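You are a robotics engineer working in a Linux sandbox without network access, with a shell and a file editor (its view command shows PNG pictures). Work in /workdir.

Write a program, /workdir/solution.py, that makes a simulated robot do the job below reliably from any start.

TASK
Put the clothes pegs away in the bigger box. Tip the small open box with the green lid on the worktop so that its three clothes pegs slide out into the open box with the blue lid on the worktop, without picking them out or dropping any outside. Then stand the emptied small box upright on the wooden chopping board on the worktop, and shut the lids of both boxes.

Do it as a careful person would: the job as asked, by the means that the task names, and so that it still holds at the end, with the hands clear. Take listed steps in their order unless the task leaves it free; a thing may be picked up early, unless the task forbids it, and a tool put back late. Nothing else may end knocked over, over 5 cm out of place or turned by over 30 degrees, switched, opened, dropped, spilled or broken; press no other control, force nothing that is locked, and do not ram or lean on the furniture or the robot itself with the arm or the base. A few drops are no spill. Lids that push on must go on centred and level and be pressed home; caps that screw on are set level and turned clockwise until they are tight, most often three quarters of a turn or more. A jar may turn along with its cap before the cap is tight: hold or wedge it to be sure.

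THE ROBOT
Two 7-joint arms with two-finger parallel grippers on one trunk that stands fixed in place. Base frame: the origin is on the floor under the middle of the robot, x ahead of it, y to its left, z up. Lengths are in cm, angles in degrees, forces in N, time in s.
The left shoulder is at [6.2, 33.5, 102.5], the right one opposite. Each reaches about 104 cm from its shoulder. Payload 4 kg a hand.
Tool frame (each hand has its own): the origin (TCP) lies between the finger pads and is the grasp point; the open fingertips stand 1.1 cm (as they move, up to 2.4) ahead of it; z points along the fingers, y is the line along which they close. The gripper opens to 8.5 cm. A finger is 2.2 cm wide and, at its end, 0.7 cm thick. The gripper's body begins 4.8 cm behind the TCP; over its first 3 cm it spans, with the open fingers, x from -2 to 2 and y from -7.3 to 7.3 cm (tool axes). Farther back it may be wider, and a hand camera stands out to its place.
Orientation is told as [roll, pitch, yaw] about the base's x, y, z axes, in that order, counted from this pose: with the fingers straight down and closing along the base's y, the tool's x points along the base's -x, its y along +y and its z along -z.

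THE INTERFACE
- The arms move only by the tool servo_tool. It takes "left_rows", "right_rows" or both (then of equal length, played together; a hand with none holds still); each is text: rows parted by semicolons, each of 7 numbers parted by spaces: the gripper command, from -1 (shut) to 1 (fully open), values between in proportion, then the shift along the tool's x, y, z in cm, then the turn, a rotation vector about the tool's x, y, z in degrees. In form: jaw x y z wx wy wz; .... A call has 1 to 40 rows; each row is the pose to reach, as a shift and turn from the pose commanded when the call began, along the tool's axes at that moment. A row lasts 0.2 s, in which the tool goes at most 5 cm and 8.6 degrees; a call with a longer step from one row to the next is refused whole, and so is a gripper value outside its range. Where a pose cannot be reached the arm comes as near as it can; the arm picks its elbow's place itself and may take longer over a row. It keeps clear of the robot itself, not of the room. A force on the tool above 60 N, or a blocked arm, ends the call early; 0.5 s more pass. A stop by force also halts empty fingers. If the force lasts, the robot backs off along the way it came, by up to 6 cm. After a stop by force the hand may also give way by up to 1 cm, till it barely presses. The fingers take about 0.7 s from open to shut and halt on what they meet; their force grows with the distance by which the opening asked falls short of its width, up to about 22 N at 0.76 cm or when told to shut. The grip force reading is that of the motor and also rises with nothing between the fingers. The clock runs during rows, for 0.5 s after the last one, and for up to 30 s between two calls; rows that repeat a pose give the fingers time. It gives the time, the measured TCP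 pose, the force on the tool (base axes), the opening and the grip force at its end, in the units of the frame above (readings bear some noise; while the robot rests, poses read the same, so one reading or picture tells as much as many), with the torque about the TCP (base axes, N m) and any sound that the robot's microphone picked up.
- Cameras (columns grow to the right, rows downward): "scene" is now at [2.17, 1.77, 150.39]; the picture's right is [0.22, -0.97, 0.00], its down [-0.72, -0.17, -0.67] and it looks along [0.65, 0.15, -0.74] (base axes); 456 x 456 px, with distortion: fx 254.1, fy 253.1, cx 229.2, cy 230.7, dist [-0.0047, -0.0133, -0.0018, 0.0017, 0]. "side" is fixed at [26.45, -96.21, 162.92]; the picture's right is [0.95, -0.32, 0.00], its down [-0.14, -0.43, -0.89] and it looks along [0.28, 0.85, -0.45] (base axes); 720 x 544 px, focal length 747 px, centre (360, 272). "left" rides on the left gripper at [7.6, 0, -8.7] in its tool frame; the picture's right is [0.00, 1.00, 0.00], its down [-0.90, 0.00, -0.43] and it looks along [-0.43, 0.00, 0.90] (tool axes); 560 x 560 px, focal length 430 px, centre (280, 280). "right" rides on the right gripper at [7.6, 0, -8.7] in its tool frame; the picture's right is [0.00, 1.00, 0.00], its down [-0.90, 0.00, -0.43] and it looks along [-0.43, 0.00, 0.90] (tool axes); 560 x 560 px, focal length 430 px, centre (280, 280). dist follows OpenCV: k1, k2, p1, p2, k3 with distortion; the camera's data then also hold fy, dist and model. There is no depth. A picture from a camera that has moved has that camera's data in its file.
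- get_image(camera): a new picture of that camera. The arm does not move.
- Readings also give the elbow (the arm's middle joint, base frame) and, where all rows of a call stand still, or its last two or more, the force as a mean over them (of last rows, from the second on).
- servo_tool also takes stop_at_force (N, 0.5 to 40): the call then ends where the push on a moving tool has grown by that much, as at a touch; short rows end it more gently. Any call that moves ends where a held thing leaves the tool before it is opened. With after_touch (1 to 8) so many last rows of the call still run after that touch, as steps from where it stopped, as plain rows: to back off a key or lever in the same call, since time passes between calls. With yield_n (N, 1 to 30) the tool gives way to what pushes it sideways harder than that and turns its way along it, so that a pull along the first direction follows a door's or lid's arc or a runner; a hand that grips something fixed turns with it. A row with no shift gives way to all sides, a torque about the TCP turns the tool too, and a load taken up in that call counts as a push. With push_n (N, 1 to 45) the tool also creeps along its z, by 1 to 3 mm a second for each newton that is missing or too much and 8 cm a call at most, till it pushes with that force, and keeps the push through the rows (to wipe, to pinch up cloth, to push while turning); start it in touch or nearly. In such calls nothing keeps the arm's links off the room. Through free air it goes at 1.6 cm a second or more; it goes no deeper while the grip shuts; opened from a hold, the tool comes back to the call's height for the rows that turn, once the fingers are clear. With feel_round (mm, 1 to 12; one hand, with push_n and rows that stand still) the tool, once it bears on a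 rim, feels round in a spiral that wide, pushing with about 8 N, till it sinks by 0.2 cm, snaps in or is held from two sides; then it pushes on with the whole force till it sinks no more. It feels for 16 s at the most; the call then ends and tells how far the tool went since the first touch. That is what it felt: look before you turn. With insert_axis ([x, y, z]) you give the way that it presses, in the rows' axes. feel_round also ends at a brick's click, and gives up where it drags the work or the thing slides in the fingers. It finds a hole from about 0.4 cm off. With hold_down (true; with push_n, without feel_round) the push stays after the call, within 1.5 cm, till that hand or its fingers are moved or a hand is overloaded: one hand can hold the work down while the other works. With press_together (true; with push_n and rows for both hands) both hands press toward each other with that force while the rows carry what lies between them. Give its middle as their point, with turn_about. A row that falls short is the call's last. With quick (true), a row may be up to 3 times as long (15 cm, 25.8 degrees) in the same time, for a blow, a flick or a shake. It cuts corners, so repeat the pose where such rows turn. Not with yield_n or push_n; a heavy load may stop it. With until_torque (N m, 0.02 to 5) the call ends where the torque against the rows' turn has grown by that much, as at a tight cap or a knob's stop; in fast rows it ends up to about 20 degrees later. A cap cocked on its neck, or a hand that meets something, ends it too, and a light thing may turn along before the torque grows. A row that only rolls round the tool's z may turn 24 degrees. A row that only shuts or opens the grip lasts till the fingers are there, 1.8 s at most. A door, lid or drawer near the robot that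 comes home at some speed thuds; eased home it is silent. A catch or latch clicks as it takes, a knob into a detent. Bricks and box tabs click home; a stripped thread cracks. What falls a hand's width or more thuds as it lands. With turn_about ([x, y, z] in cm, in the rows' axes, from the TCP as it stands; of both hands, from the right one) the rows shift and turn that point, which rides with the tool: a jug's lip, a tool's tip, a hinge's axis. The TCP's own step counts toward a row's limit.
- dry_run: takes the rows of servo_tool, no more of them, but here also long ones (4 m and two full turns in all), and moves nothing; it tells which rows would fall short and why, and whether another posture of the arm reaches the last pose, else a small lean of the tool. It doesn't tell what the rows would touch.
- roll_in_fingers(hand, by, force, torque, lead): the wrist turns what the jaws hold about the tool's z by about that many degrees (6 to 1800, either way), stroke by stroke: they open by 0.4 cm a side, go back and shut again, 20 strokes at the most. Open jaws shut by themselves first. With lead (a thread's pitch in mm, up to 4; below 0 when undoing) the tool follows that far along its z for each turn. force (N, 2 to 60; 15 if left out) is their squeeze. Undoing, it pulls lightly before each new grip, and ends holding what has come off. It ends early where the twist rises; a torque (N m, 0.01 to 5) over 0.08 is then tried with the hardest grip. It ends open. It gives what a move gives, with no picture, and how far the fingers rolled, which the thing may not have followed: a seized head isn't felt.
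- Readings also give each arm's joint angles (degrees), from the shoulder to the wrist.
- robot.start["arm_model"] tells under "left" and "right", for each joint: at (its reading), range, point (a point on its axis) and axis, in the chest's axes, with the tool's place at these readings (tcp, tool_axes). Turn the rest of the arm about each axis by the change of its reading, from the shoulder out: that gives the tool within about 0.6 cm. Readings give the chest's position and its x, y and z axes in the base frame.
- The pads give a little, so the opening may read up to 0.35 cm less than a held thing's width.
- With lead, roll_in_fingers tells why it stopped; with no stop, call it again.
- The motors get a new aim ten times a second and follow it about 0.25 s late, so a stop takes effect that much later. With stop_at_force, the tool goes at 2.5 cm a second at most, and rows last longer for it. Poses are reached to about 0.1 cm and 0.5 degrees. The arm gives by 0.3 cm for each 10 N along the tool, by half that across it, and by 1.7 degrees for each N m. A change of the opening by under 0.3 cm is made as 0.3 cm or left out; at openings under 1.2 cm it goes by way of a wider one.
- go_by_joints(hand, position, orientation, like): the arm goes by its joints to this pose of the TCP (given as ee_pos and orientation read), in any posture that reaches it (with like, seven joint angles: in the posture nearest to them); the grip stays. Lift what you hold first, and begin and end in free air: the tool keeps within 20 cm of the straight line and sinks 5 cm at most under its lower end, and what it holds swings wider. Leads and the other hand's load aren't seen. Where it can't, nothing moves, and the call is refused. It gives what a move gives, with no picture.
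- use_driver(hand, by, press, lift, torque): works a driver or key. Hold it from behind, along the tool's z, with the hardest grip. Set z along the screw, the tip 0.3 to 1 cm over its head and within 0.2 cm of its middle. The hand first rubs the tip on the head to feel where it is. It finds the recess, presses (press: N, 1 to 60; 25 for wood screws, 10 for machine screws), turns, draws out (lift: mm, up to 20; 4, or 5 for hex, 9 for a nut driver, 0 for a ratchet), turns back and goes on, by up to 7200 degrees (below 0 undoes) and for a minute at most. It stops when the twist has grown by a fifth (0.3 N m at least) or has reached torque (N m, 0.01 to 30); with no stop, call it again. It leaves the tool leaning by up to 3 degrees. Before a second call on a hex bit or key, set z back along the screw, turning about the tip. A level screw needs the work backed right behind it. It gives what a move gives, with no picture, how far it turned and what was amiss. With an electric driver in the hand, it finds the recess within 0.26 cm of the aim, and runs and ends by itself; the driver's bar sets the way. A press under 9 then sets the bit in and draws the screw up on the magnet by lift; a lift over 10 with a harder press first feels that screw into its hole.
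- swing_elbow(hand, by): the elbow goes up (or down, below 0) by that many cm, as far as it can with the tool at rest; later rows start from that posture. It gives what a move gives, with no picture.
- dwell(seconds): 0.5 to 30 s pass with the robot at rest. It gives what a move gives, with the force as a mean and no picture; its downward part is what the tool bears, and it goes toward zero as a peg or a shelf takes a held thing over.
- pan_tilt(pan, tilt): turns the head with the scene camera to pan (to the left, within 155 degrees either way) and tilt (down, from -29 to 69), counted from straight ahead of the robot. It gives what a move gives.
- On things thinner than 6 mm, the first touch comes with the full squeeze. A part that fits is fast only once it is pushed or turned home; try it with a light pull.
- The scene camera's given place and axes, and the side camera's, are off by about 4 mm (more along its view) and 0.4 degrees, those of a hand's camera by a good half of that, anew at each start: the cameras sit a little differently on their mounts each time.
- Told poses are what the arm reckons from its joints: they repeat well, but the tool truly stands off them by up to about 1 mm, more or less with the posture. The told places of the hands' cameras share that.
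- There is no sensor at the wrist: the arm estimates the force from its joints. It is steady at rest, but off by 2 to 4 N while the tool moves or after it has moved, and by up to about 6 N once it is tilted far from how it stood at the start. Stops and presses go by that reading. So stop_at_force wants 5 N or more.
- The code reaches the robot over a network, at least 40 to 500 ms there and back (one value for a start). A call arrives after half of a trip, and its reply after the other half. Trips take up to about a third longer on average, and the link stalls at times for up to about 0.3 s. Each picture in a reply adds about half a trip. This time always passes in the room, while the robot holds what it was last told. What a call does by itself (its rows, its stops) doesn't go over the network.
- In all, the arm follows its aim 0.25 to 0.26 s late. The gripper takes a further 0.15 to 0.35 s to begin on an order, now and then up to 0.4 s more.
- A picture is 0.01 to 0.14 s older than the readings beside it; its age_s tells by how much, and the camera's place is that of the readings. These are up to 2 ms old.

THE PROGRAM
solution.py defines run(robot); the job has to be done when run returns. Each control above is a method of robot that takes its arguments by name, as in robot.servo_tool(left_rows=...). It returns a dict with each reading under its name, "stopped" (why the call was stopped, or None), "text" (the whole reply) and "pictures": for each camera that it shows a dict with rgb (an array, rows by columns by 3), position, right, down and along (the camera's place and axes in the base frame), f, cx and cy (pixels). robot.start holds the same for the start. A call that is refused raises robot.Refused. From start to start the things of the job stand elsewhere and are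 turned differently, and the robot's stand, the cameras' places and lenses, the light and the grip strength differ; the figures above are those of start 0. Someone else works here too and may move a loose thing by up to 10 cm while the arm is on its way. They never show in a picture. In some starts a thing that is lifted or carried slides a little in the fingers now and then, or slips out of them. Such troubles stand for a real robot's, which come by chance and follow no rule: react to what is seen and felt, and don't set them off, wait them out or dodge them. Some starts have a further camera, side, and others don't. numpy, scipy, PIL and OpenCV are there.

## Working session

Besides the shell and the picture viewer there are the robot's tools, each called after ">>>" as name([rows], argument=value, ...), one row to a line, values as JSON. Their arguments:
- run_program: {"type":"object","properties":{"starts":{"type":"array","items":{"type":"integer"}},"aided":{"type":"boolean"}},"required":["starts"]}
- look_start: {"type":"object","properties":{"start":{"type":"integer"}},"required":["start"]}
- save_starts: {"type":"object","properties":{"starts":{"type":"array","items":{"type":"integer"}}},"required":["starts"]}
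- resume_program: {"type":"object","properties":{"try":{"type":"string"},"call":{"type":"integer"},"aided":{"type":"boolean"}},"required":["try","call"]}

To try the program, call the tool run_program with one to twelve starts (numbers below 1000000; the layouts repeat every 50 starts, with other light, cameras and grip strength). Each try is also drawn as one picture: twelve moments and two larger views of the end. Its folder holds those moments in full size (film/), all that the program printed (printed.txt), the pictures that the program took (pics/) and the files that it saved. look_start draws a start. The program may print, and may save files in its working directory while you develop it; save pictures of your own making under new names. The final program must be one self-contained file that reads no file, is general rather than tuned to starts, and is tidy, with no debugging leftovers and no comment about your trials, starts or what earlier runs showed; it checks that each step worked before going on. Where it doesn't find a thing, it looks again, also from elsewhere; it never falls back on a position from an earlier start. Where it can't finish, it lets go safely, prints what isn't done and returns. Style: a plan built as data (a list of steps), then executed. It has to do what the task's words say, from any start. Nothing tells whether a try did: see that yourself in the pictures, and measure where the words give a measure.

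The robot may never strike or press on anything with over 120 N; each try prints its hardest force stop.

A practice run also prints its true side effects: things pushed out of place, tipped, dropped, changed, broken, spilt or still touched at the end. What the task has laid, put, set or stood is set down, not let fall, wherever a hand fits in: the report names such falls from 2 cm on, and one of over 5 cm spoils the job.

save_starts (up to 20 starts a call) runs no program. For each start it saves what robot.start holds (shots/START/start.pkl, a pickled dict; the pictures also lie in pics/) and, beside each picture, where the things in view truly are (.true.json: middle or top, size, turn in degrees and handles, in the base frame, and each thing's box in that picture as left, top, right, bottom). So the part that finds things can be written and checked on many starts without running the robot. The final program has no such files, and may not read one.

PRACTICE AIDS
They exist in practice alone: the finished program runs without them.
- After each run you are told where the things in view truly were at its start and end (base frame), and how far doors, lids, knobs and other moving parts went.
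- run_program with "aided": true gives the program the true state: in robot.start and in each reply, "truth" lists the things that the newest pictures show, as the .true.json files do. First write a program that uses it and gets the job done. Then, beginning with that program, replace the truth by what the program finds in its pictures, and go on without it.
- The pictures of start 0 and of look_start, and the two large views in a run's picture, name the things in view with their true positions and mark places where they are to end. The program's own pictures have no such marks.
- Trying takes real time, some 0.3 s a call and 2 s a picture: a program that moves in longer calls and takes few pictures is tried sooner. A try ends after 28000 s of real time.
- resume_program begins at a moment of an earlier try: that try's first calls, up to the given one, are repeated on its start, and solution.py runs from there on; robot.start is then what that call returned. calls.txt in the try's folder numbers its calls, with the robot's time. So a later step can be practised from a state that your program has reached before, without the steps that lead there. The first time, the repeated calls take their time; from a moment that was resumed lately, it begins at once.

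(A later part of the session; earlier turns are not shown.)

```bash
cd /workdir; wc -l src/*.py; cat build.sh dev.sh; cat src/a_base.py src/c_robot.py
```

```text
  159 src/a_base.py
  309 src/b_vision.py
  257 src/c_robot.py
  254 src/d_plan.py
  571 src/e_job.py
 1550 total
cd /workdir && cat src/[a-z]_*.py > prog.py
cd /workdir && sh build.sh && cat prog.py wrap.py > solution.py
"""Tip the clothes pegs into the lunch box, stand the small box on the board, shut both lids.

Lengths are in cm and angles in degrees. Poses are 4 x 4 matrices in the robot's base frame.
A box's frame lies at the middle of its underside, x along its length and y toward its hinge.
"""
import heapq
import itertools
import math
from dataclasses import dataclass, replace

import cv2
import numpy as np
from scipy.ndimage import map_coordinates
from scipy.optimize import least_squares
from scipy.spatial.distance import cdist
from scipy.spatial.transform import Rotation

HANDS = ('right', 'left')
WORKTOP = 92.0
BOARD_SIZE = np.array([40.0, 30.0, 1.3])
BOARD_TOP = WORKTOP + BOARD_SIZE[2]
LID_OPEN = 115.0
LID_ANGLES = (0.0, 18.0, 36.0, 55.0, 75.0, 95.0, LID_OPEN)
LID_THICKNESS = 0.36
OPEN, SHUT = 1.0, -1.0


class Setback(Exception):
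    """A step did not work out; it may be tried again after a new look."""


# ---------------------------------------------------------------- geometry

def shift(x=0.0, y=0.0, z=0.0):
    pose = np.eye(4)
    pose[:3, 3] = x, y, z
    return pose


def turn(axis, angle):
    """A turn about the x, y or z axis."""
    i, j = {'x': (1, 2), 'y': (2, 0), 'z': (0, 1)}[axis]
    pose = np.eye(4)
    pose[i, i] = pose[j, j] = math.cos(math.radians(angle))
    pose[j, i] = math.sin(math.radians(angle))
    pose[i, j] = -pose[j, i]
    return pose


def inverse(pose):
    return np.linalg.inv(pose)


def place(pose, points):
    return np.asarray(points, float) @ pose[:3, :3].T + pose[:3, 3]


def rotation_vector(pose):
    return np.degrees(cv2.Rodrigues(np.ascontiguousarray(pose[:3, :3]))[0].ravel())


def from_vectors(position, rotation=(0.0, 0.0, 0.0)):
    pose = shift(*position)
    pose[:3, :3] = cv2.Rodrigues(np.radians(np.asarray(rotation, float)))[0]
    return pose


def gap(a, b):
    """The distance and the angle between two poses."""
    step = inverse(a) @ b
    return np.linalg.norm(step[:3, 3]), np.linalg.norm(rotation_vector(step))


def heading(pose):
    return math.degrees(math.atan2(pose[1, 0], pose[0, 0]))


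def wrap(angle):
    return (angle + 180.0) % 360.0 - 180.0


def ramp(value, low, high):
    return np.clip((value - low) / (high - low), 0.0, 1.0)


def grid(*axes):
    return np.stack(np.meshgrid(*axes, indexing='ij'), -1).reshape(-1, len(axes)).astype(float)


def block_distance(points, half):
    """Signed distance from a block of these half sizes around the origin."""
    over = np.abs(points) - half
    return np.sqrt((np.maximum(over, 0.0) ** 2).sum(-1)) + np.minimum(over.max(-1), 0.0)


def between(poses, step=3.0, swing=7.0):
    """The poses, with more between them so that no step is longer than these limits."""
    dense = [poses[0]]
    for a, b in zip(poses, poses[1:]):
        move = inverse(a) @ b
        along, about = move[:3, 3], rotation_vector(move)
        count = max(1, math.ceil(max(np.linalg.norm(along) / step, np.linalg.norm(about) / swing)))
        dense += [a @ from_vectors(along * i / count, about * i / count) for i in range(1, count + 1)]
    return dense


# ---------------------------------------------------------------- the things of the job

@dataclass(frozen=True)
class Box:
    name: str
    colour: str
    length: float
    width: float
    height: float
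    pose: np.ndarray = None
    lid: float = LID_OPEN

    @property
    def position(self):
        return self.pose[:3, 3]

    def hinge(self, angle=None):
        """The lid's frame in the box's: x along the hinge, y across the lid, z out of its top."""
        angle = self.lid if angle is None else angle
        return shift(0, self.width / 2, self.height + 0.2) @ turn('z', 180) @ turn('x', angle) @ shift(z=0.12)

    def lid_outline(self):
        x, y, tab = self.length / 2 - 0.1, self.width - 0.1, 0.18 * self.length
        return np.array([(-x, 0.1), (x, 0.1), (x, y), (tab, y), (tab, y + 1.0),
                         (-tab, y + 1.0), (-tab, y), (-x, y)])

    def lid_points(self):
        return grid(np.linspace(-0.44, 0.44, 7) * self.length, np.linspace(0.09, 0.91, 5) * self.width, [0])

    def side_distance(self, points):
        """Signed distance from the box's outline seen from above, for points in its frame."""
        return block_distance(points[..., :2], np.array([self.length, self.width]) / 2 - 1.2) - 1.2

    def body_distance(self, points):
        local = place(inverse(self.pose), points)
        side, z = self.side_distance(local), local[..., 2]
        wall = np.hypot(np.maximum(np.abs(side + 0.15) - 0.15, 0), np.maximum(z - self.height, 0))
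        return np.minimum(wall, np.hypot(np.maximum(side, 0), np.maximum(z - 0.3, 0)))

    def lid_distance(self, points):
        local = place(inverse(self.pose @ self.hinge() @ shift(y=self.width / 2)), points)
        plate = block_distance(local, np.array([self.length, self.width, LID_THICKNESS]) / 2)
        tab = block_distance(local, np.array([0.18 * self.length, self.width / 2 + 0.9, LID_THICKNESS / 2]))
        return np.minimum(plate, tab)

    def distance(self, points):
        return np.minimum(self.body_distance(points), self.lid_distance(points))


SMALL_BOX = Box('small box', 'green', 11.0, 8.0, 4.5)
LUNCH_BOX = Box('lunch box', 'blue', 17.0, 12.0, 6.0)


# ---------------------------------------------------------------- shapes and the room

POINT_AHEAD = np.array([[0, 0, 1, 0], [0, -1, 0, 0], [1, 0, 0, 0], [0, 0, 0, 1]], float)
POINT_DOWN = np.diag([-1.0, 1.0, -1.0, 1.0])


def pointing(position, yaw, pitch, roll=0.0):
    """A tool pose that points along yaw and down by pitch, with the camera on top."""
    return shift(*position) @ turn('z', yaw) @ turn('y', pitch) @ turn('x', roll) @ POINT_AHEAD


def rod(a, b, radius, spacing=1.3):
    """A row of spheres (x, y, z, radius) from a to b."""
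    count = math.ceil(np.linalg.norm(np.subtract(a, b)) / spacing) + 1
    return np.c_[np.linspace(a, b, count), np.full(count, radius)]


def moved_shape(pose, shape):
    return np.c_[place(pose, shape[:, :3]), shape[:, 3]]


def hand_shape(jaw):
    """The hand as spheres in its tool frame."""
    parts = [rod((0, 0, -10.5), (0, 0, -31), 4.1, 2.6), rod((0, -1.5, -7), (0, 1.5, -7), 2.4, 3),
             rod((6.2, -3, -15.4), (6.2, 3, -15.4), 2.1, 2), rod((8.1, 0, -9.7), (4, 0, -11.6), 2.0, 2)]
    parts += [rod((-4.0, y, -9), (-4.0, y, -11), 1.3, 2) for y in (-1, 1)]
    share = (jaw + 1) / 2
    joints = (share * np.array([(4.75, 0.6), (4.9, -2.4), (6.5, -3.4), (6.4, -8.2)])
              + (1 - share) * np.array([(0.35, 1.9), (0.7, -1.4), (2.3, -2.2), (5.6, -6.2)]))
    for x, side, (link, radius) in itertools.product((-0.65, 0.65), (-1, 1), enumerate((0.5, 0.8, 0.9))):
        (y0, z0), (y1, z1) = joints[link:link + 2]
        parts.append(rod((x, side * y0, z0), (x, side * y1, z1), radius, 1.6))
    return np.vstack(parts)


SLIM_HAND = hand_shape(OPEN)[::3]
LINK_SPHERES = 18


def box_shape(box):
    """A box with its lid as spheres in its own frame."""
    x, y = box.length / 2 - 0.4, box.width / 2 - 0.4
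    loops = [[(-x, -y, z), (x, -y, z), (x, y, z), (-x, y, z)] for z in (0.5, box.height - 0.4)]
    loops.append(place(box.hinge(), np.c_[box.lid_outline(), np.zeros(8)]))
    return np.vstack([rod(loop[i - 1], loop[i], 0.35, 2.0)[1:] for loop in loops for i in range(len(loop))])


# Blocks to keep out of, as corners; x counts from the worktop's front edge.
FURNITURE = np.array([
    [(-2, -200, 0), (200, 200, WORKTOP)],       # worktop
    [(24.5, -200, 136.5), (200, 200, 300)],     # wall cupboards
    [(20.5, -200, 145), (200, 200, 156)],       # their handles
    [(17, -78, 117), (28, -50, 140)],           # hanging towel
    [(66, -200, 0), (200, 200, 300)],           # wall
], float)
BACK_ROW = np.array([
    [(41, -51, 0), (60, -26, 105)],             # mug
    [(49, -14, 0), (60, 6, 101)],               # fruit
    [(43, 7, 0), (70, 40, 119)],                # kettle
    [(58, -80, 0), (70, 40, 135)],              # bottle, tap and socket
], float)
# The robot's own stand, mast and head, and the bounds of the room that it has, in the base frame.
STAND = np.array([
    [(-30, -60, 0), (20, 60, 92)],
    [(-6, -4, 0), (4, 4, 143)],
    [(-7, -8, 143), (7, 8, 162)],
    [(-200, -200, 0), (-25, 200, 300)],
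    [(-200, -200, 0), (200, -88, 300)],
    [(-200, 88, 0), (200, 200, 300)],
], float)


def blocks_distance(points, blocks):
    return np.min([block_distance(points - (low + high) / 2, (high - low) / 2) for low, high in blocks], 0)


@dataclass
class Room:
    """What the arms have to keep clear of. Distances have the safety margins taken off."""
    edge: float
    board: np.ndarray = None
    small: Box = None
    lunch: Box = None

    def back_distance(self, points):
        return blocks_distance(points - [self.edge, 0, 0], BACK_ROW)

    def distance(self, points):
        distance = np.minimum(blocks_distance(points - [self.edge, 0, 0], FURNITURE), blocks_distance(points, STAND))
        if self.board is not None:
            half = BOARD_SIZE * [0.5, 0.5, 1] + [1, 1, 0]
            distance = np.minimum(distance, block_distance(place(inverse(self.board), points), half))
        for box in (self.small, self.lunch):
            if box is not None:
                distance = np.minimum(distance, box.distance(points) - 0.6)
        return distance

    def clearance(self, shape, poses):
        """The least gap between a shape at these poses and the room."""
        points = np.stack([place(pose, shape[:, :3]) for pose in poses])
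        return (self.distance(points) - shape[:, 3]).min()

    def crowding(self, shape, poses):
        """How deep a shape at these poses gets into the back of the worktop, where other things stand."""
        points = np.stack([place(pose, shape[:, :3]) for pose in poses])
        return max(0.0, (shape[:, 3] - self.back_distance(points)).max())

    def bears(self, points):
        """Whether a box could stand at each point: on the board, or on the worktop before its back row."""
        over_board = block_distance(place(inverse(self.board), points)[:, :2], BOARD_SIZE[:2] / 2)
        on_worktop = (over_board > -2) & (np.abs(points[:, 0] - self.edge - 26) < 27)
        return np.where(points[:, 2] > WORKTOP + 0.5, over_board < 2, on_worktop)

    def on_board(self, box, margin):
        corners = place(inverse(self.board) @ box.pose, grid([-0.5, 0.5], [-0.5, 0.5], [0]) * [box.length, box.width, 0])
        return bool((np.abs(corners[:, :2]) < BOARD_SIZE[:2] / 2 - margin).all())


# ---------------------------------------------------------------- the arms

class Arm:
    """One arm: its kinematics, its readings and the calls that move it."""

    def __init__(self, robot, readings, name):
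        self.robot, self.readings, self.name = robot, readings, name
        self.outward = 1 if name == 'left' else -1
        self.clicks = 0
        self.jaw = float(np.clip(self.width / 4.25 - 1, SHUT, OPEN))
        model = readings['arm_model'][name]
        chest = shift(*readings['chest position'])
        chest[:3, :3] = np.transpose(readings['chest axes'])
        self.rest = np.array(model['at'], float)
        self.low, self.high = np.array(model['range'], float).T
        self.points = place(chest, model['point'])
        self.axes = np.array(model['axis']) @ chest[:3, :3].T
        self.axes /= np.linalg.norm(self.axes, axis=1)[:, None]
        self.skews = np.cross(np.eye(3), self.axes[:, None])
        self.tool = shift(*model['tcp'])
        self.tool[:3, :3] = Rotation.from_matrix(np.transpose(model['tool_axes'])).as_matrix()
        self.tool = chest @ self.tool

    @property
    def pose(self):
        pose = shift(*self.readings[self.name + '_ee_pos'])
        pose[:3, :3] = Rotation.from_euler('xyz', self.readings[self.name + '_orientation'], degrees=True).as_matrix()
        return pose @ POINT_DOWN

    @property
    def joints(self):
        return np.array(self.readings[self.name + '_joint angles'], float)

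    @property
    def width(self):
        return self.readings[self.name + '_width']

    def chain(self, joints):
        """The tool's pose, and a point on and the direction of each joint's axis."""
        angle = np.radians(joints - self.rest)[:, None, None]
        links = np.tile(np.eye(4), (7, 1, 1))
        links[:, :3, :3] += np.sin(angle) * self.skews + (1 - np.cos(angle)) * (self.skews @ self.skews)
        links[:, :3, 3] = self.points - np.einsum('nij,nj->ni', links[:, :3, :3], self.points)
        for i in range(1, 7):
            links[i] = links[i - 1] @ links[i]
        points = np.einsum('nij,nj->ni', links[:, :3, :3], self.points) + links[:, :3, 3]
        return links[-1] @ self.tool, points, np.einsum('nij,nj->ni', links[:, :3, :3], self.axes)

    def shape(self, joints, hand=None):
        """The upper arm and forearm, and the hand if its shape is given, as spheres in the room."""
        tool, points, _ = self.chain(joints)
        shares = np.linspace(0.2, 1, LINK_SPHERES // 2)[:, None]
        links = np.vstack([points[a] + shares * (points[b] - points[a]) for a, b in ((1, 3), (3, 5))])
        links = np.c_[links, np.repeat([6.5, 5.4], len(shares))]
        return links if hand is None else np.vstack([links, moved_shape(tool, hand)])

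    def solve(self, pose, joints, fixed=None, rounds=12):
        """Joint angles near the given ones that put the tool at the pose, limits aside; or None."""
        for _ in range(rounds):
            tool, points, axes = self.chain(joints)
            error = np.r_[pose[:3, 3] - tool[:3, 3], 30 * np.radians(rotation_vector(pose[:3, :3] @ tool[:3, :3].T))]
            if error @ error < 0.01:
                return joints
            lever = tool[:3, 3] - points
            rates = np.hstack([axes[:, [1, 2, 0]] * lever[:, [2, 0, 1]] - axes[:, [2, 0, 1]] * lever[:, [1, 2, 0]], 30 * axes])
            if fixed is not None:
                rates[fixed] = 0.0
            change = np.degrees(rates @ np.linalg.solve(rates.T @ rates + 2 * np.eye(6), error))
            joints = joints + change * min(1.0, 25 / np.abs(change).max())
        return None

    def slack(self, joints):
        return np.minimum(joints - self.low, self.high - joints).min()

    def postures(self, pose):
        """Elbow-up postures for a pose, with the elbow more or less far out and the wrist either way."""
        for swing in (0, -25, -50, -75, 25):
            joints = self.solve(pose, np.array([10.0, 35, swing, 95, -90, -60, 0]), fixed=2, rounds=40)
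            if joints is not None:
                flipped = self.solve(pose, joints * [1, 1, 1, 1, 1, -1, 1] + [0, 0, 0, 0, 180, 0, 180])
                yield from (wrap(q) for q in (joints, flipped) if q is not None and self.slack(wrap(q)) > 6)

    def track(self, poses, joints):
        """The postures in which the arm would follow the poses, or None if it could not."""
        path, least = [], min(5.0, self.slack(joints) - 1)
        for pose in between(poses, 4.0, 10.0):
            solved = self.solve(pose, joints)
            if solved is None or self.slack(solved) < least or np.abs(solved - joints).max() > 32:
                return None
            joints = solved
            path.append(joints)

    def servo(self, steps, **options):
        rows = ';'.join(' '.join(f'{value:.3f}' for value in (self.jaw, *step[:3, 3], *rotation_vector(step)))
                        for step in steps)
        reply = self.robot.servo_tool(**{self.name + '_rows': rows}, **options)
        self.readings.update(reply)
        self.clicks += any('heard' in line and 'click' in line for line in reply['text'].splitlines())
        return reply

    def follow(self, poses, step=3.0, swing=7.0, force=None):
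        """Move through the poses. With force, stop at a touch and tell whether there was one."""
        rows = between([self.pose, *poses], step, swing)[1:]
        options = {} if force is None else {'stop_at_force': force}
        for first in range(0, len(rows), 40):
            origin, part = inverse(self.pose), rows[first:first + 40]
            stopped = self.servo([origin @ row for row in part], **options)['stopped']
            if stopped and force is not None:
                return True
            distance, angle = gap(self.pose, part[-1])
            if stopped or distance > 1.2 or angle > 4.0:
                raise Setback(f'the {self.name} arm stopped short ({stopped or "out of reach"})')
        return False

    def retrace(self, poses, **pace):
        """Go back through the poses, from the nearest one to the first."""
        nearest = int(np.argmin([np.dot(gap(self.pose, pose), (1, 0.2)) for pose in poses]))
        self.follow(poses[nearest::-1], **pace)

    def grip(self, jaw):
        self.jaw = jaw
        self.servo([np.eye(4)] * 3)

    def swing(self, postures):
        """Go through the postures by the joints, in hops short enough to keep to the checked way."""
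        for goal in postures:
            start = self.joints
            count = math.ceil(np.max(np.abs(goal - start) / [35, 35, 45, 45, 70, 45, 120]))
            for hop in range(1, count + 1):
                joints = start + (goal - start) * hop / count
                pose = self.chain(joints)[0]
                angles = Rotation.from_matrix((pose @ POINT_DOWN)[:3, :3]).as_euler('xyz', degrees=True)
                self.readings.update(self.robot.go_by_joints(
                    hand=self.name, position=pose[:3, 3].tolist(), orientation=angles.tolist(), like=joints.tolist()))
                if self.readings['stopped']:
                    raise Setback(f'the {self.name} arm was stopped ({self.readings["stopped"]})')
```

```bash
cd /workdir; cat src/d_plan.py
```

```text
# ---------------------------------------------------------------- ways of doing each thing

LIP = np.array([0.0, -SMALL_BOX.width / 2, SMALL_BOX.height])
POUR_ROLLS = (0, 30, 55, 75, 90, 100, 110, 120, 130)
END_APPROACH = ((-5.5, 8), (-5.5, 1.2), (0, 0))
SIDESTEPS = ((0, 0), (0, 4), (-4, 0), (0, -4), (-4, 4), (-4, -4), (4, 0), (-7, 0), (0, 7), (0, -7))
DETOURS = ((0, 0, 0.5), (0, -14, 0.9), (0, 14, 0.9), (8, 0, 0.1), (-8, -16, 0.9), (-8, 16, 0.9), (0, 0, 1.0))
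LID_HANDOVER = 35.0
AJAR = -0.3
RIM_WIDTHS = (0.08, 0.8)


@dataclass
class Way:
    """One way for a hand to do a thing: the tool poses that it would go through."""
    cost: float
    poses: list
    hands: tuple = HANDS
    detail: object = None

    def __lt__(self, other):
        return self.cost < other.cost


def facing(side):
    """Turns the small box so that its lid is on the hand's left (side 1) or right (side -1)."""
    return turn('z', 90 - 90 * side)


def end_grip(side):
    """The tool's pose in the small box's frame when the fingers span the box from one end."""
    return facing(side) @ pointing((-2.9, 0, 2.25), 0, 23)


def end_approach(box, side):
    """Tool poses that lead to the end grip: a high one, one to look from, and the grip itself."""
    start, tool = box.pose @ facing(side), end_grip(1)
    return [start @ shift(x, 0, z) @ tool for x, z in END_APPROACH]


def loaded_shape(box, grip, jaw=OPEN):
    """The hand with the box in it, in the tool frame; grip is the tool's pose in the box's frame."""
    return np.vstack([hand_shape(jaw), moved_shape(inverse(grip), box_shape(box))])


def clear_way(stops, gaps, patience):
    """A short way from the first posture to the second by way of others, or None.

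    gaps(postures) tells the room to spare, which may be less than 3 cm only where it is so at an end.
    """
    spare = gaps(stops)
    margins = np.minimum(3.0, spare - 0.3)
    usable = [1, *np.flatnonzero(spare[2:] > 1.5) + 2]
    weighted = stops * [1, 1, 0.6, 1, 0.5, 0.7, 0.25]
    lengths = cdist(weighted, weighted) + 10
    queue, reached = [(0.0, 0.0, [0])], set()
    while queue and patience:
        _, length, way = heapq.heappop(queue)
        last = way[-1]
        if last in reached:
            continue
        if last:
            patience -= 1
            line = np.linspace(*stops[way[-2:]], 3 + int(lengths[way[-2], last] / 5))
            needed = np.linspace(*margins[way[-2:]], len(line))
            if (gaps(line[2::4]) < needed[2::4]).any() or (gaps(line) < needed).any():
                continue
        if last == 1:
            return list(stops[way[1:]])
        reached.add(last)
        for stop in usable:
            so_far = length + lengths[last, stop]
            heapq.heappush(queue, (so_far + 1.5 * lengths[stop, 1] * (stop != 1), so_far, [*way, stop]))
    return None


def way_out(room, shape, start):
    """Poses that bring a held thing from under whatever hangs over it."""
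    for x, y in SIDESTEPS:
        poses = [start, shift(z=2) @ start, shift(x, y, 2) @ start] if x or y else [start]
        rise = between([shift(z=1) @ poses[-1], shift(z=14) @ poses[-1]], 1.5)
        if room.clearance(shape, between(poses, 1.0)[1:] + rise) > -0.1 and room.clearance(shape, rise[2:]) > 0.5:
            return poses
    return [start]


def carry_routes(room, shape, start, goal, pivot, spin=None):
    """Clear ways up, across and down for a held thing that only turns about the vertical.

    Each is as low as it can be. A detour shifts the way's middle and tells the share of the turn made by then.
    """
    out = way_out(room, shape, start)
    floor = min(start[2, 3], goal[2, 3])
    start, goal = out[-1] @ pivot, goal @ pivot
    spin = heading(goal @ inverse(start)) if spin is None else spin
    for x, y, early in DETOURS:
        across = []
        for share in np.linspace(0, 1, 5):
            pose = turn('z', np.interp(share, (0, 0.5, 1), (0, early, 1)) * spin) @ start
            pose[:3, 3] = (1 - share) * start[:3, 3] + share * goal[:3, 3] + (1 - abs(2 * share - 1)) * np.array([x, y, 0])
            across.append(pose @ inverse(pivot))
        for lift in (3, 5, 7, 9, 12, 15, 18, 21, 24):
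            raised = [shift(z=max(0.0, floor + lift - pose[2, 3])) @ pose for pose in across]
            dense = between(raised, 2.5, 10)
            if room.clearance(shape[::4], dense[::3]) > 0.9 and room.clearance(shape, dense) > 0.9:
                ends = between([across[0], raised[0]], 1.5)[1:] + between([raised[-1], across[-1]], 1.5)[:-1]
                if room.clearance(shape, ends) > -0.1:
                    yield [*out[1:], *raised, across[-1]]
                break


def tipped(side, yaw, slope, roll):
    """The small box's pose with its lip at the origin, rolled over the lip, its far end sloping down."""
    return (turn('z', yaw) @ turn('y', slope * min(1.0, roll / 55)) @ turn('x', side * roll)
            @ facing(side) @ shift(*-LIP))


def lowest_lip(lunch, shape, poses, places):
    """How low the lip can sink over each place, for each of these poses of the shape about the lip."""
    points = np.stack([place(pose, shape[:, :3]) for pose in poses])[None] + places[:, None, None]
    height = np.full(points.shape[:2], 30.0)
    for _ in range(9):
        raised = points + height[..., None, None] * [0, 0, 1]
        room = np.minimum(lunch.distance(raised), raised[..., 2] - WORKTOP) - shape[:, 3]
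        height -= np.minimum(1.15 * (room.min(-1) - 1.0), 12.0)
    return height


def pours(room, small, side, grip, rolls=POUR_ROLLS):
    """Ways to tip the small box over the lunch box: low, and with the pegs landing far from its walls."""
    lunch = room.lunch
    shape = loaded_shape(small, grip)
    places = place(lunch.pose, grid(np.arange(-5, 5.1, 0.5), np.arange(-4, 4.1, 0.5), [0]))
    ways = []
    for yaw, slope in itertools.product(range(-90, 91, 10), (4, 12, 22)):
        landing = place(turn('z', yaw), grid([-2.5 + 0.1 * slope, 5.5 + 0.13 * slope], [-0.5 * side, -5.5 * side], [0]))
        margin = -lunch.side_distance(place(inverse(lunch.pose), places[:, None] + landing)).max(1) - 0.3
        good = np.argsort(-margin)[:32:2]
        good = good[margin[good] > 0.6]
        if not len(good):
            continue
        tools = [tipped(side, yaw, slope, roll) @ grip for roll in rolls]
        height = lowest_lip(lunch, shape[::2], [tools[5], tools[-1]], places[good]).max(1)
        best = good[np.argmin(np.maximum(height, 8) - 2.5 * margin[good])]
        heights = np.maximum(lowest_lip(lunch, shape, tools, places[best][None])[0], 6.5)
        heights = np.maximum.accumulate(heights[::-1])[::-1]
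        poses = [shift(*places[best]) @ shift(z=z) @ tool for z, tool in zip(heights, tools)]
        if replace(room, small=None).clearance(shape, between(poses, 2.0, 10)) > 0:
            ways.append(Way(max(heights[5], 8) - 2.5 * margin[best] + 0.06 * slope + 0.01 * abs(yaw)
                            + 0.7 * room.crowding(shape, poses), poses, detail=(side, yaw, slope, round(float(margin[best]), 1))))
    return sorted(ways)


def rim_grips(box):
    """The tool's poses in a box's frame when the fingers pinch one of its free walls from above."""
    x, y, z = box.length / 2 - 0.14, box.width / 2 - 0.14, box.height + 0.5
    return [pointing(position, yaw, 90) for position, yaw in
            (((0, -y, z), 0), ((0, -y, z), 180), ((-x, -0.7, z), -90), ((x, -0.7, z), -90))]


def rim_moves(room, goal):
    """Ways to move the small box by its rim to another pose."""
    small, rest = room.small, replace(room, small=None)
    spin = wrap(heading(goal) - heading(small.pose))
    for grip, turned in itertools.product(rim_grips(small), (spin, spin - math.copysign(360, spin))):
        start, end = small.pose @ grip, goal @ grip
        above = [shift(z=z) @ pose for z in (0, 3, 6) for pose in (start, end)]
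        if abs(turned) > 230 or rest.clearance(hand_shape(AJAR), above) < 0:
            continue
        routes = carry_routes(rest, loaded_shape(small, grip, AJAR), start, end, inverse(grip), turned)
        for route in itertools.islice(routes, 2):
            yield Way(0.01 * abs(turned) + 0.2 * abs(grip[0, 3]), [above[-2], start, *route, above[-1]], detail=grip)


def free_stands(room, side, yaw):
    """Poses on the worktop, the nearest first, where the small box has room for the end grip."""
    rest, shape = replace(room, small=None), loaded_shape(room.small, end_grip(side))
    spots = grid(room.edge + np.arange(11, 30, 3), np.arange(-24, 25, 3), [WORKTOP])
    for spot in spots[np.argsort(np.linalg.norm(spots - room.small.position, axis=1))]:
        box = replace(room.small, pose=shift(*spot) @ turn('z', yaw) @ facing(side))
        if replace(rest, board=None).distance(box.position + [0, 0, 9]) < 6:
            continue
        poses = [shift(0, y, 0.5) @ pose for pose in end_approach(box, side) for y in (-1.5, 1.5)]
        if rest.clearance(shape, poses) > 0.3 and not rest.crowding(shape, poses):
            yield box.pose


def board_stands(room, small, side):
    """Poses for the small box on the board with what they cost, the middle of the board first."""
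    stands = []
    for x, y, yaw in grid([0, -3, -6, 3], [0, -3, -6, -9, 3], range(-45, 76, 15)):
        pose = shift(*room.board[:2, 3], BOARD_TOP) @ shift(x, y) @ turn('z', yaw) @ facing(side)
        if room.on_board(replace(small, pose=pose), 2.0):
            stands.append((0.6 * math.hypot(x, y) + 0.02 * abs(yaw - 15), pose))
    return sorted(stands, key=lambda stand: stand[0])


def lid_pinch(box, end, slant):
    """Tool poses that pinch a lid's corner from one end of the box and turn the lid most of the way."""
    corner = shift(end * (box.length / 2 - 1.5), box.width - 1.3, 0)
    tool = corner @ turn('y', 90 - 90 * -end) @ turn('z', -slant) @ turn('x', -90) @ POINT_AHEAD
    arc = [box.pose @ box.hinge(angle) @ tool for angle in np.linspace(box.lid, LID_HANDOVER, 12)]
    return [arc[0] @ shift(z=-9), *arc, arc[-1] @ shift(z=-6)]


def lid_pinches(room):
    rest, shape = replace(room, small=None), hand_shape(AJAR)
    for end, slant in itertools.product((-1, 1), (20, 30, 45, 60, 75)):
        poses = lid_pinch(room.small, end, slant)
        if rest.clearance(shape, poses) > 0.5:
            yield Way(0.02 * slant + room.crowding(shape, poses), poses, detail=(end, slant))


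def lid_push(box, attitude):
    """Tool poses in which the shut fingertips lead a lid down, and the lid's angle at each.

    The side of the fingers takes the lid by its edge until the lid has come round under their tips.
    """
    hinge = box.pose @ box.hinge(0) @ shift(z=-0.12)
    turned = inverse(hinge) @ attitude
    turned[:3, 3] = 0
    wrist = math.degrees(math.atan2(-turned[2, 2], -turned[1, 2]))
    angles = [box.lid + 12, *np.linspace(box.lid + 4, 0, 2 + int(box.lid / 7))]
    poses = []
    for angle, spare in zip(angles, [0.7] + [0] * len(angles)):
        _, back, out = turn('x', min(angle, wrist))[:3, :3].T
        edge = place(turn('x', angle), (0, box.width + 0.9, 0.3))
        depth = 1.0 + 1.4 * ramp(wrist - angle, 0, 30)
        tip = edge - depth * back + (spare + np.abs(out @ turned[:3, :3]) @ [1.1, 0.7, 0.5]) * out
        poses.append(hinge @ shift(*tip) @ turned @ shift(z=-1.9))
    return poses, np.minimum(angles, box.lid), wrist


def lid_pushes(room, box):
    shape = hand_shape(SHUT)
    knuckles = shape[shape[:, 2] < -0.9]
    rest = replace(room, **{'small' if box.colour == SMALL_BOX.colour else 'lunch': None})
    for yaw, pitch, roll in grid(range(-75, 76, 15), (32, 40, 50, 62, 76), (0, -35, 35, -70, 70)):
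        attitude = pointing((0, 0, 0), yaw, pitch, roll)
        poses, angles, wrist = lid_push(box, attitude)
        if wrist < min(box.lid + 12, 36):
            continue
        entry = shift(z=max(2.0, 0.3 * box.width - 0.03 * wrist)) @ poses[0] @ shift(z=-5)
        path = [entry, *poses, shift(z=4) @ poses[-1] @ shift(z=-3)]
        if rest.clearance(shape, path[::3]) < 0.5:
            continue
        spare = min((replace(box, lid=angle).distance(place(pose, knuckles[:, :3])) - knuckles[:, 3]).min()
                    for pose, angle in list(zip(poses, angles))[1::2])
        if spare > 0.0:
            yield Way(0.12 * max(0, min(box.lid, 88) - wrist) + 0.04 * max(0, wrist - 115) + 0.01 * abs(roll)
                      + 0.03 * max(0, 60 - pitch) + 3 * max(0, 0.7 - spare) + room.crowding(shape, path[::3]),
                      path, detail=attitude)
```

```bash
cd /workdir; sed -n 1,420p src/e_job.py
```

```text
# ---------------------------------------------------------------- the job

# Places to look at when a thing is not seen: how far in from the worktop's edge, y, and the hand's yaw.
LOOKOUTS = ((10, -28, -40), (32, -20, 20), (14, 0, 40), (20, 35, 20), (10, -28, 30))


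def park_pose(arm):
    """Out of the way, with the hand's camera looking over the worktop."""
    return pointing((42, 38 * arm.outward, 133), -38 * arm.outward, 28)


class Job:
    """What is known about the room and the job, and the steps that carry the job on."""

    def __init__(self, robot):
        self.robot = robot
        self.readings = dict(robot.start)
        self.arms = {name: Arm(robot, self.readings, name) for name in HANDS}
        self.parks = {name: list(arm.postures(park_pose(arm))) for name, arm in self.arms.items()}
        self.room = None
        self.surveyed = self.emptied = self.stood = self.cleared = False
        self.lids_touched, self.shut = set(), set()
        self.holder = None      # the arm that has the small box in its end grip
        self.side = 1           # the side of that hand on which the lid is
        self.grip = None        # that tool's pose in the small box's frame
        self.pourings = self.resettings = 0
        self.first_views = {name: View(picture, self.outline(name)) for name, picture in robot.start['pictures'].items()}
        self.offsets = {name: finger_offsets(self.first_views[name], self.arms[name].pose) for name in HANDS}

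    # ------------------------------------------------------------ looking

    def outline(self, camera):
        """What may hide things from a camera: the arms, and the small box in another's hand."""
        shapes = [arm.shape(arm.joints, hand_shape(arm.width / 4.25 - 1)) for arm in self.arms.values()]
        if self.holder is not None and self.holder.name != camera:
            shapes.append(moved_shape(self.holder.pose @ inverse(self.grip), rod((-3, 0, 2.2), (3, 0, 2.2), 3.8, 2)))
        return np.vstack(shapes)

    def view(self, camera):
        seen = self.robot.get_image(camera=camera)['pictures'][camera], self.outline(camera), self.first_views[camera].tint
        if camera not in HANDS:
            return View(*seen)
        if self.arms[camera].width > 8.4:
            self.offsets[camera] += finger_offsets(View(*seen), self.arms[camera].pose)
        return View(*seen, float(np.median(self.offsets[camera])) if self.offsets[camera] else None)

    def look(self):
        """The views of all cameras but the one that the small box fills."""
        return [self.view(camera) for camera in self.first_views if self.holder is None or camera != self.holder.name]

    def other_looks(self, about, free):
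        """Views with the free hands out of the way, and then with one looking from place after place."""
        targets = [(self.room.edge + x, y, yaw) for x, y, yaw in LOOKOUTS]
        if about is not None:
            targets = [(*about[:2], -30), (*about[:2], 40), *targets]
        self.readings.update(self.robot.pan_tilt(pan=0.5 * math.degrees(math.atan2(targets[0][1], targets[0][0])), tilt=48))
        self.park(*free)
        yield self.look()
        for x, y, yaw in targets:
            poses = [pointing((x, y, WORKTOP + 10), yaw + change, pitch) @ shift(z=-distance)
                     for change in (0, -25, 25, -50, 50) for pitch in (40, 55) for distance in (30, 40)]
            ways = [Way(0.5 * i, [pose], [arm.name for arm in free]) for i, pose in enumerate(poses)
                    if self.room.clearance(hand_shape(OPEN), [pose]) > 4]
            for _, _, arm, joints in self.rank(ways)[:8]:
                route = self.free_way(arm, joints)
                if route is not None:
                    arm.swing(route)
                    views = self.look()
                    self.park(arm)
                    yield views
                    break

    def search(self, what, finder, views=None, about=None, busy=None):
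        """What the finder makes of the views; failing that, of others. A busy arm stays where it is."""
        free = [arm for arm in self.arms.values() if arm not in (busy, self.holder)]
        for seen in itertools.chain([views or self.look()], self.other_looks(about, free)):
            found = finder(seen)
            if found is not None:
                return found
        raise Setback(f'the {what} is not to be seen')

    def find(self, which, views):
        box = getattr(self.room, which) or {'small': SMALL_BOX, 'lunch': LUNCH_BOX}[which]
        levels = (WORKTOP, BOARD_TOP) if which == 'small' else (WORKTOP,)
        return find_box(views, box, levels, LID_ANGLES if which in self.lids_touched else (box.lid,), self.room)

    def note(self, which, box):
        """Keep a box's new place, and tell whether it is about where it was last known."""
        known = getattr(self.room, which) or box
        setattr(self.room, which, box)
        distance, angle = gap(known.pose, box.pose)
        return distance < 2.0 and angle < 8 and abs(box.lid - known.lid) < 15

    def locate(self, which, views=None, busy=None):
        known = getattr(self.room, which)
        return self.note(which, self.search(f'{which} box', lambda seen: self.find(which, seen), views,
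                                            known and known.position, busy))

    def locate_board(self, views=None):
        known = self.room.board
        self.room.board = self.search('chopping board', lambda seen: find_board(seen, known), views,
                                      None if known is None else known[:3, 3])

    def confirm(self, arm, which):
        """Before a hand goes for a box: make sure that neither box has been moved since the way was planned."""
        views, other = self.look(), 'lunch' if which == 'small' else 'small'
        in_place = {which: self.locate(which, views, arm)}
        if not (other == 'small' and self.holder) and (box := self.find(other, views)):
            in_place[other] = self.note(other, box)
        for name, unmoved in in_place.items():
            if not unmoved:
                raise Setback(f'the {name} box is no longer where it was')

    # ------------------------------------------------------------ moving

    def other(self, arm):
        return next(other for other in self.arms.values() if other is not arm)

    def hand(self, arm):
        """An arm's hand, with what it holds, as few spheres in its tool frame."""
        return loaded_shape(self.room.small, self.grip)[::2] if arm is self.holder else hand_shape(arm.jaw)[::2]

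    def arm_gaps(self, arm, postures, hand=None, others=None):
        """For each posture, the least gap between the arm and the room, the other arm or itself.

        The hand counts against the room only if its shape is given.
        """
        other, room = self.other(arm), replace(self.room, small=None) if self.holder else self.room
        theirs = other.shape(other.joints if others is None else others, self.hand(other) if other is self.holder else SLIM_HAND)
        spheres = np.stack([arm.shape(joints, SLIM_HAND if hand is None else hand) for joints in postures])
        points, radii, links = spheres[..., :3], spheres[..., 3], LINK_SPHERES
        apart = (cdist(points.reshape(-1, 3), theirs[:, :3]) - theirs[:, 3]).min(-1).reshape(radii.shape) - 3.0 - radii
        folded = np.linalg.norm(points[:, links:, None] - points[:, None, :7:2], axis=-1).min(2) - radii[:, links:] - 8.0
        if hand is None:
            points, radii = points[:, :links], radii[:, :links]
        clear = np.minimum(room.distance(points) - radii, np.maximum(room.back_distance(points) - radii, 1.6))
        return np.min([clear.min(1), apart.min(1), folded.min(1)], 0)

    def parked(self, arm):
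        return gap(arm.pose, park_pose(arm))[0] < 3

    def strain(self, arm, poses, joints):
        """How hard it is for the arm to follow the poses from this posture; None if it cannot."""
        path, other = arm.track(poses, joints), self.other(arm)
        others = other.joints if self.parked(other) else self.parks[other.name][0]
        spare = -1.0 if path is None else self.arm_gaps(arm, [*path[::2], path[-1]], others=others).min()
        if spare < 0.6:
            return None
        haste = np.abs(np.diff(path, axis=0, prepend=path[:1])).max()
        return 0.15 * max(0, 25 - arm.slack(path)) + 0.1 * max(0, haste - 16) + 0.6 * max(0, 4 - spare)

    def able(self, poses):
        """The hands that could follow the poses."""
        return [name for name, arm in self.arms.items()
                if any(self.strain(arm, poses, joints) is not None for joints in arm.postures(poses[0]))]

    def free_way(self, arm, goal):
        """Postures through which the arm swings clear of everything to the goal, or None."""
        hand, start = self.hand(arm), arm.joints
        if self.arm_gaps(arm, [goal], hand)[0] < -0.3:
            return None
        stops = [start, goal, *self.parks[arm.name]]
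        for end, (back, up) in itertools.product((start, goal), ((0, 10), (10, 2), (10, 12), (22, 12))):
            tool = arm.chain(end)[0]
            track = arm.track([tool, shift(-back, 0, up) @ tool], end)
            stops += [] if track is None else [track[-1]]
        random = np.random.default_rng(0)
        for count in (100, 200, 300):
            low, high = np.minimum(start, goal) - count / 5, np.maximum(start, goal) + count / 5
            drawn = [random.uniform(low, high, (count // 2, 7)), *(random.normal(end, 15, (count // 10, 7)) for end in (start, goal))]
            low[:4], high[:4] = (-60, -20, -40, 70), (90, 30, 20, 125)
            drawn = np.clip(np.vstack([*drawn, random.uniform(low, high, (count, 7))]), arm.low + 8, arm.high - 8)
            way = clear_way(np.vstack([stops, drawn]), lambda postures: self.arm_gaps(arm, postures, hand), 10 * count)
            if way is not None:
                return way
        return None

    def park(self, *arms):
        for arm in arms:
            if self.parked(arm):
                continue
            postures = sorted(self.parks[arm.name], key=lambda joints: np.abs(joints - arm.joints).sum())
            way = next(filter(None, (self.free_way(arm, joints) for joints in postures[:2])), None)
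            if way is None:
                raise Setback(f'the {arm.name} arm has no clear way back')
            arm.swing(way)

    def rank(self, ways, limit=250):
        """Of ways in order of cost, those that an arm can follow, as (cost, way, arm, first posture), the cheapest first."""
        ranked = []
        for way in itertools.islice(ways, limit):
            if len(ranked) > 3 and way.cost > ranked[0][0]:
                break
            for arm in (self.arms[name] for name in way.hands):
                for joints in arm.postures(way.poses[0]):
                    strain = self.strain(arm, way.poses, joints)
                    if strain is not None:
                        ranked.append((way.cost + strain + 0.004 * np.abs(joints - arm.joints).max(), way, arm, joints))
            ranked.sort(key=lambda entry: entry[0])
        return ranked

    def swing_to(self, ranked):
        """Bring a hand to the first pose of the best way that it can get to. The way tells which hand."""
        for _, way, arm, joints in ranked[:12]:
            self.park(self.other(arm))
            route = self.strain(arm, way.poses, joints) is not None and self.free_way(arm, joints)
            if route:
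                arm.swing(route)
                return replace(way, hands=[arm.name])
        return None

    def go_to_start(self, ranked, purpose, jaw=OPEN):
        way = self.swing_to(ranked)
        if way is None:
            raise Setback(f'no arm can {purpose}')
        arm = self.arms[way.hands[0]]
        if arm.jaw != jaw:
            arm.grip(jaw)
        return arm, way

    def set_down(self, arm, pose):
        """Lower what the hand holds until it bears on what is below."""
        arm.follow([shift(z=0.8) @ pose], step=1.5)
        arm.follow([shift(z=-0.25) @ pose], step=0.15, force=8)

    # ------------------------------------------------------------ the small box in the hand

    def feel_grip(self, view=None):
        """Make sure that the small box is in the hand, and see how it sits there."""
        arm = self.holder
        if not 7.3 < arm.width < 8.3:
            self.holder = None
            arm.grip(OPEN)
            raise Setback('the small box is not in the hand')
        view, tool, small = view or self.view(arm.name), arm.pose, self.room.small
        fits = []
        for pitch in (0, -12, 12, -24, 24):
            def moved(v, pitch=pitch):
                slid = shift(v[0], v[1], v[2]) @ turn('y', pitch + v[3]) @ turn('x', v[4])
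                return replace(small, pose=tool @ slid @ inverse(self.grip), lid=small.lid + v[5])
            fits.append(fit_lid([view], moved(np.zeros(6)), moved, [1.0, 0.1, 1.0, 10.0, 1.0, 1.5]))
            if fits[0].support >= 40:
                break
        fit = max(fits, key=lambda fit: fit.support)
        if fit.support >= 15:
            self.grip = inverse(fit.box.pose) @ tool
        return replace(small, pose=tool @ inverse(self.grip))

    def carry(self, ways):
        """Carry the small box to the first pose of the best way that its arm can go on with, if there is one."""
        arm, rest = self.holder, replace(self.room, small=None)
        shape, best = loaded_shape(self.room.small, self.grip), None
        for way in ways:
            if best and way.cost > best[0]:
                break
            if next(arm.postures(way.poses[0]), None) is None:
                continue
            for route in carry_routes(rest, shape, arm.pose, way.poses[0], inverse(self.grip)):
                strain = self.strain(arm, [arm.pose, *route, *way.poses], arm.joints)
                if strain is not None and (best is None or way.cost + strain < best[0]):
                    best = way.cost + strain, way, route
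        if best is not None:
            arm.follow(best[2], step=2.5, swing=5.0)

    def put_down(self):
        """Stand the small box on a free part of the worktop."""
        small = self.room.small = self.feel_grip()
        stands = (pose for yaw in (heading(small.pose @ facing(self.side)), 0, -30, 30)
                  for pose in itertools.islice(free_stands(self.room, self.side, yaw), 8))
        way = self.carry(Way(0.1 * i, [shift(z=3) @ pose @ self.grip], detail=pose) for i, pose in enumerate(stands))
        if way is None:
            raise Setback('there is no room to put the small box down')
        self.set_down(self.holder, way.detail @ self.grip)
        self.release()

    def release(self):
        """Open the hand and draw it away from the small box."""
        arm, self.holder = self.holder, None
        box = replace(self.room.small, pose=arm.pose @ inverse(self.grip))
        level = BOARD_TOP if self.room.on_board(box, -4.0) else WORKTOP
        self.room.small = replace(box, pose=spot_pose([*box.position[:2], level, heading(box.pose)]))
        arm.grip(OPEN)
        away = self.room.small.pose @ facing(self.side)
        arm.follow([away @ shift(x, 0, z) @ inverse(away) @ arm.pose for x, z in END_APPROACH[1::-1]], step=1.5)

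    def move_by_rim(self, goal):
        """Pinch a wall of the small box and stand the box at another pose."""
        arm, way = self.go_to_start(self.rank(sorted(rim_moves(self.room, goal))), 'move the small box by its rim', AJAR)
        self.confirm(arm, 'small')
        grip = way.detail
        start = self.room.small.pose @ grip
        route = between([shift(z=1) @ start, *way.poses[2:-2], shift(z=1) @ goal @ grip], 2.0, 6.0)
        arm.follow([shift(z=3) @ start])
        try:
            if arm.follow([start], step=0.6, force=10):
                raise Setback('the fingers met something above the rim')
            arm.grip(SHUT)
            if not RIM_WIDTHS[0] < arm.width < RIM_WIDTHS[1]:
                raise Setback('the fingers missed the rim')
            try:
                arm.follow(route)
            except Setback:
                if arm.width > RIM_WIDTHS[0]:
                    arm.retrace(route)
                    self.set_down(arm, start)
                raise
            self.set_down(arm, goal @ grip)
            self.room.small = replace(self.room.small, pose=goal)
        finally:
            arm.grip(AJAR)
            arm.follow([shift(z=6) @ arm.pose])

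    # ------------------------------------------------------------ the steps

    def survey(self):
        edge = find_edge(list(self.first_views.values()))
        self.room = Room(edge or 32.0)
        self.park(*self.arms.values())
        views = self.look()
        if edge is None:
            self.room.edge = self.search("worktop's edge", find_edge, views)
        self.locate_board(views)
        self.locate('lunch', views)
        self.locate('small', views)
        self.surveyed = True

    def grips(self, side):
        """Ways to the end grip: where the small box stands, and at a few places where it could be stood."""
        room = self.room

        def approach(stand, cost):
            poses = end_approach(replace(room.small, pose=stand), side)
            clear = replace(room, small=None).clearance(hand_shape(OPEN), poses) > 0.05
            hands = self.able(poses) if clear and abs(heading(stand @ facing(side))) < 100 else ()
            return hands and Way(cost, poses, hands, stand if cost else None)

        ways = [approach(room.small.pose, 0.0)]
        for yaw in (0, -30, 30, -60, 60):
            anew = (approach(stand, 4.0 + 3 * self.resettings + 0.01 * abs(yaw))
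                    for stand in itertools.islice(free_stands(room, side, yaw), 12))
            ways.append(next((way for way in anew if way and any(
                self.able(move.poses) for move in rim_moves(room, way.detail))), None))
        return filter(None, ways)

    def courses(self):
        """Ways to grip the small box, carry it to the lunch box and tip it, the cheapest first."""
        rest, pairs, able = replace(self.room, small=None), [], {}
        for side in (1, -1):
            pairs += itertools.product(self.grips(side), pours(self.room, self.room.small, side, end_grip(side)), [side])
        for grip, pour, side in sorted(pairs, key=lambda pair: pair[0].cost + pair[1].cost):
            if id(pour) not in able:
                able[id(pour)] = self.able(pour.poses)
            hands = [hand for hand in grip.hands if hand in able[id(pour)]]
            shape = loaded_shape(self.room.small, end_grip(side))
            routes = carry_routes(rest, shape, grip.poses[-1], pour.poses[0], inverse(end_grip(side)))
            for route in routes if hands else ():
                yield Way(grip.cost + pour.cost, [*grip.poses, *route, *pour.poses], hands, (side, grip.detail))

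    def last_grips(self):
        """Ways to grip the emptied box with a hand that reaches the board, the cheapest first."""
        ways = []
        for side in (1, -1):
            stands = itertools.islice(self.good_stands(side), 12)
            reach = {hand for _, pose in stands for hand in self.able([pose @ end_grip(side)])}
            ways += [Way(grip.cost, grip.poses, reach.intersection(grip.hands), (side, grip.detail)) for grip in self.grips(side)]
        return sorted(ways)

    def take(self):
        """Take the small box by one end, first standing it anew if what follows needs that."""
        ranked = self.rank(self.last_grips() if self.emptied else self.courses())
        if not ranked:
            self.surveyed = False
            raise Setback('no arm can take the small box and go on with it')
        if ranked[0][1].detail[1] is not None:
            self.move_by_rim(ranked[0][1].detail[1])
            self.resettings += 1
            self.locate('small')
            return
        arm, way = self.go_to_start([entry for entry in ranked if entry[1].detail[1] is None], 'grip the small box')
        side = way.detail[0]
        self.confirm(arm, 'small')
        arm.follow(end_approach(self.room.small, side)[:2], step=2.0)
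        try:
            self.confirm(arm, 'small')
            arm.follow(end_approach(self.room.small, side)[1:2])
            if arm.follow(end_approach(self.room.small, side)[2:], step=0.5, force=12):
                raise Setback('the hand met something on its way round the small box')
            arm.grip(SHUT)
            self.holder, self.side, self.grip = arm, side, end_grip(side)
            self.feel_grip()
            distance, angle = gap(self.grip, end_grip(side))
            if distance > 1.5 or angle > 10:
                raise Setback('the small box sits badly in the hand')
        except Setback:
            self.holder = None
            arm.grip(OPEN)
            arm.follow(way.poses[1::-1], step=1.5)
            self.locate('small')
            raise

    def pour(self):
        arm = self.holder
        self.feel_grip()
        rolls = (*POUR_ROLLS[:-1], POUR_ROLLS[-1] + 8 * min(self.pourings, 2))
        way = self.carry(pours(self.room, self.room.small, self.side, self.grip, rolls))
        if way is None:
            self.put_down()
            raise Setback(f'the {arm.name} arm cannot tip the small box over the lunch box')
        lunch, grip = self.room.lunch, self.grip
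        self.confirm(arm, 'lunch')
        self.feel_grip()
        distance, angle = gap(grip, self.grip)
        if distance > 0.6 or angle > 4:
            raise Setback('the small box has slid in the fingers')
        poses = [self.room.lunch.pose @ inverse(lunch.pose) @ pose for pose in way.poses]
        self.pourings += 1
        try:
            arm.follow(poses[:4], step=1.0, swing=5.0)
            arm.follow(poses[4:] + [poses[-1]] * 4, step=0.6, swing=2.2)
```

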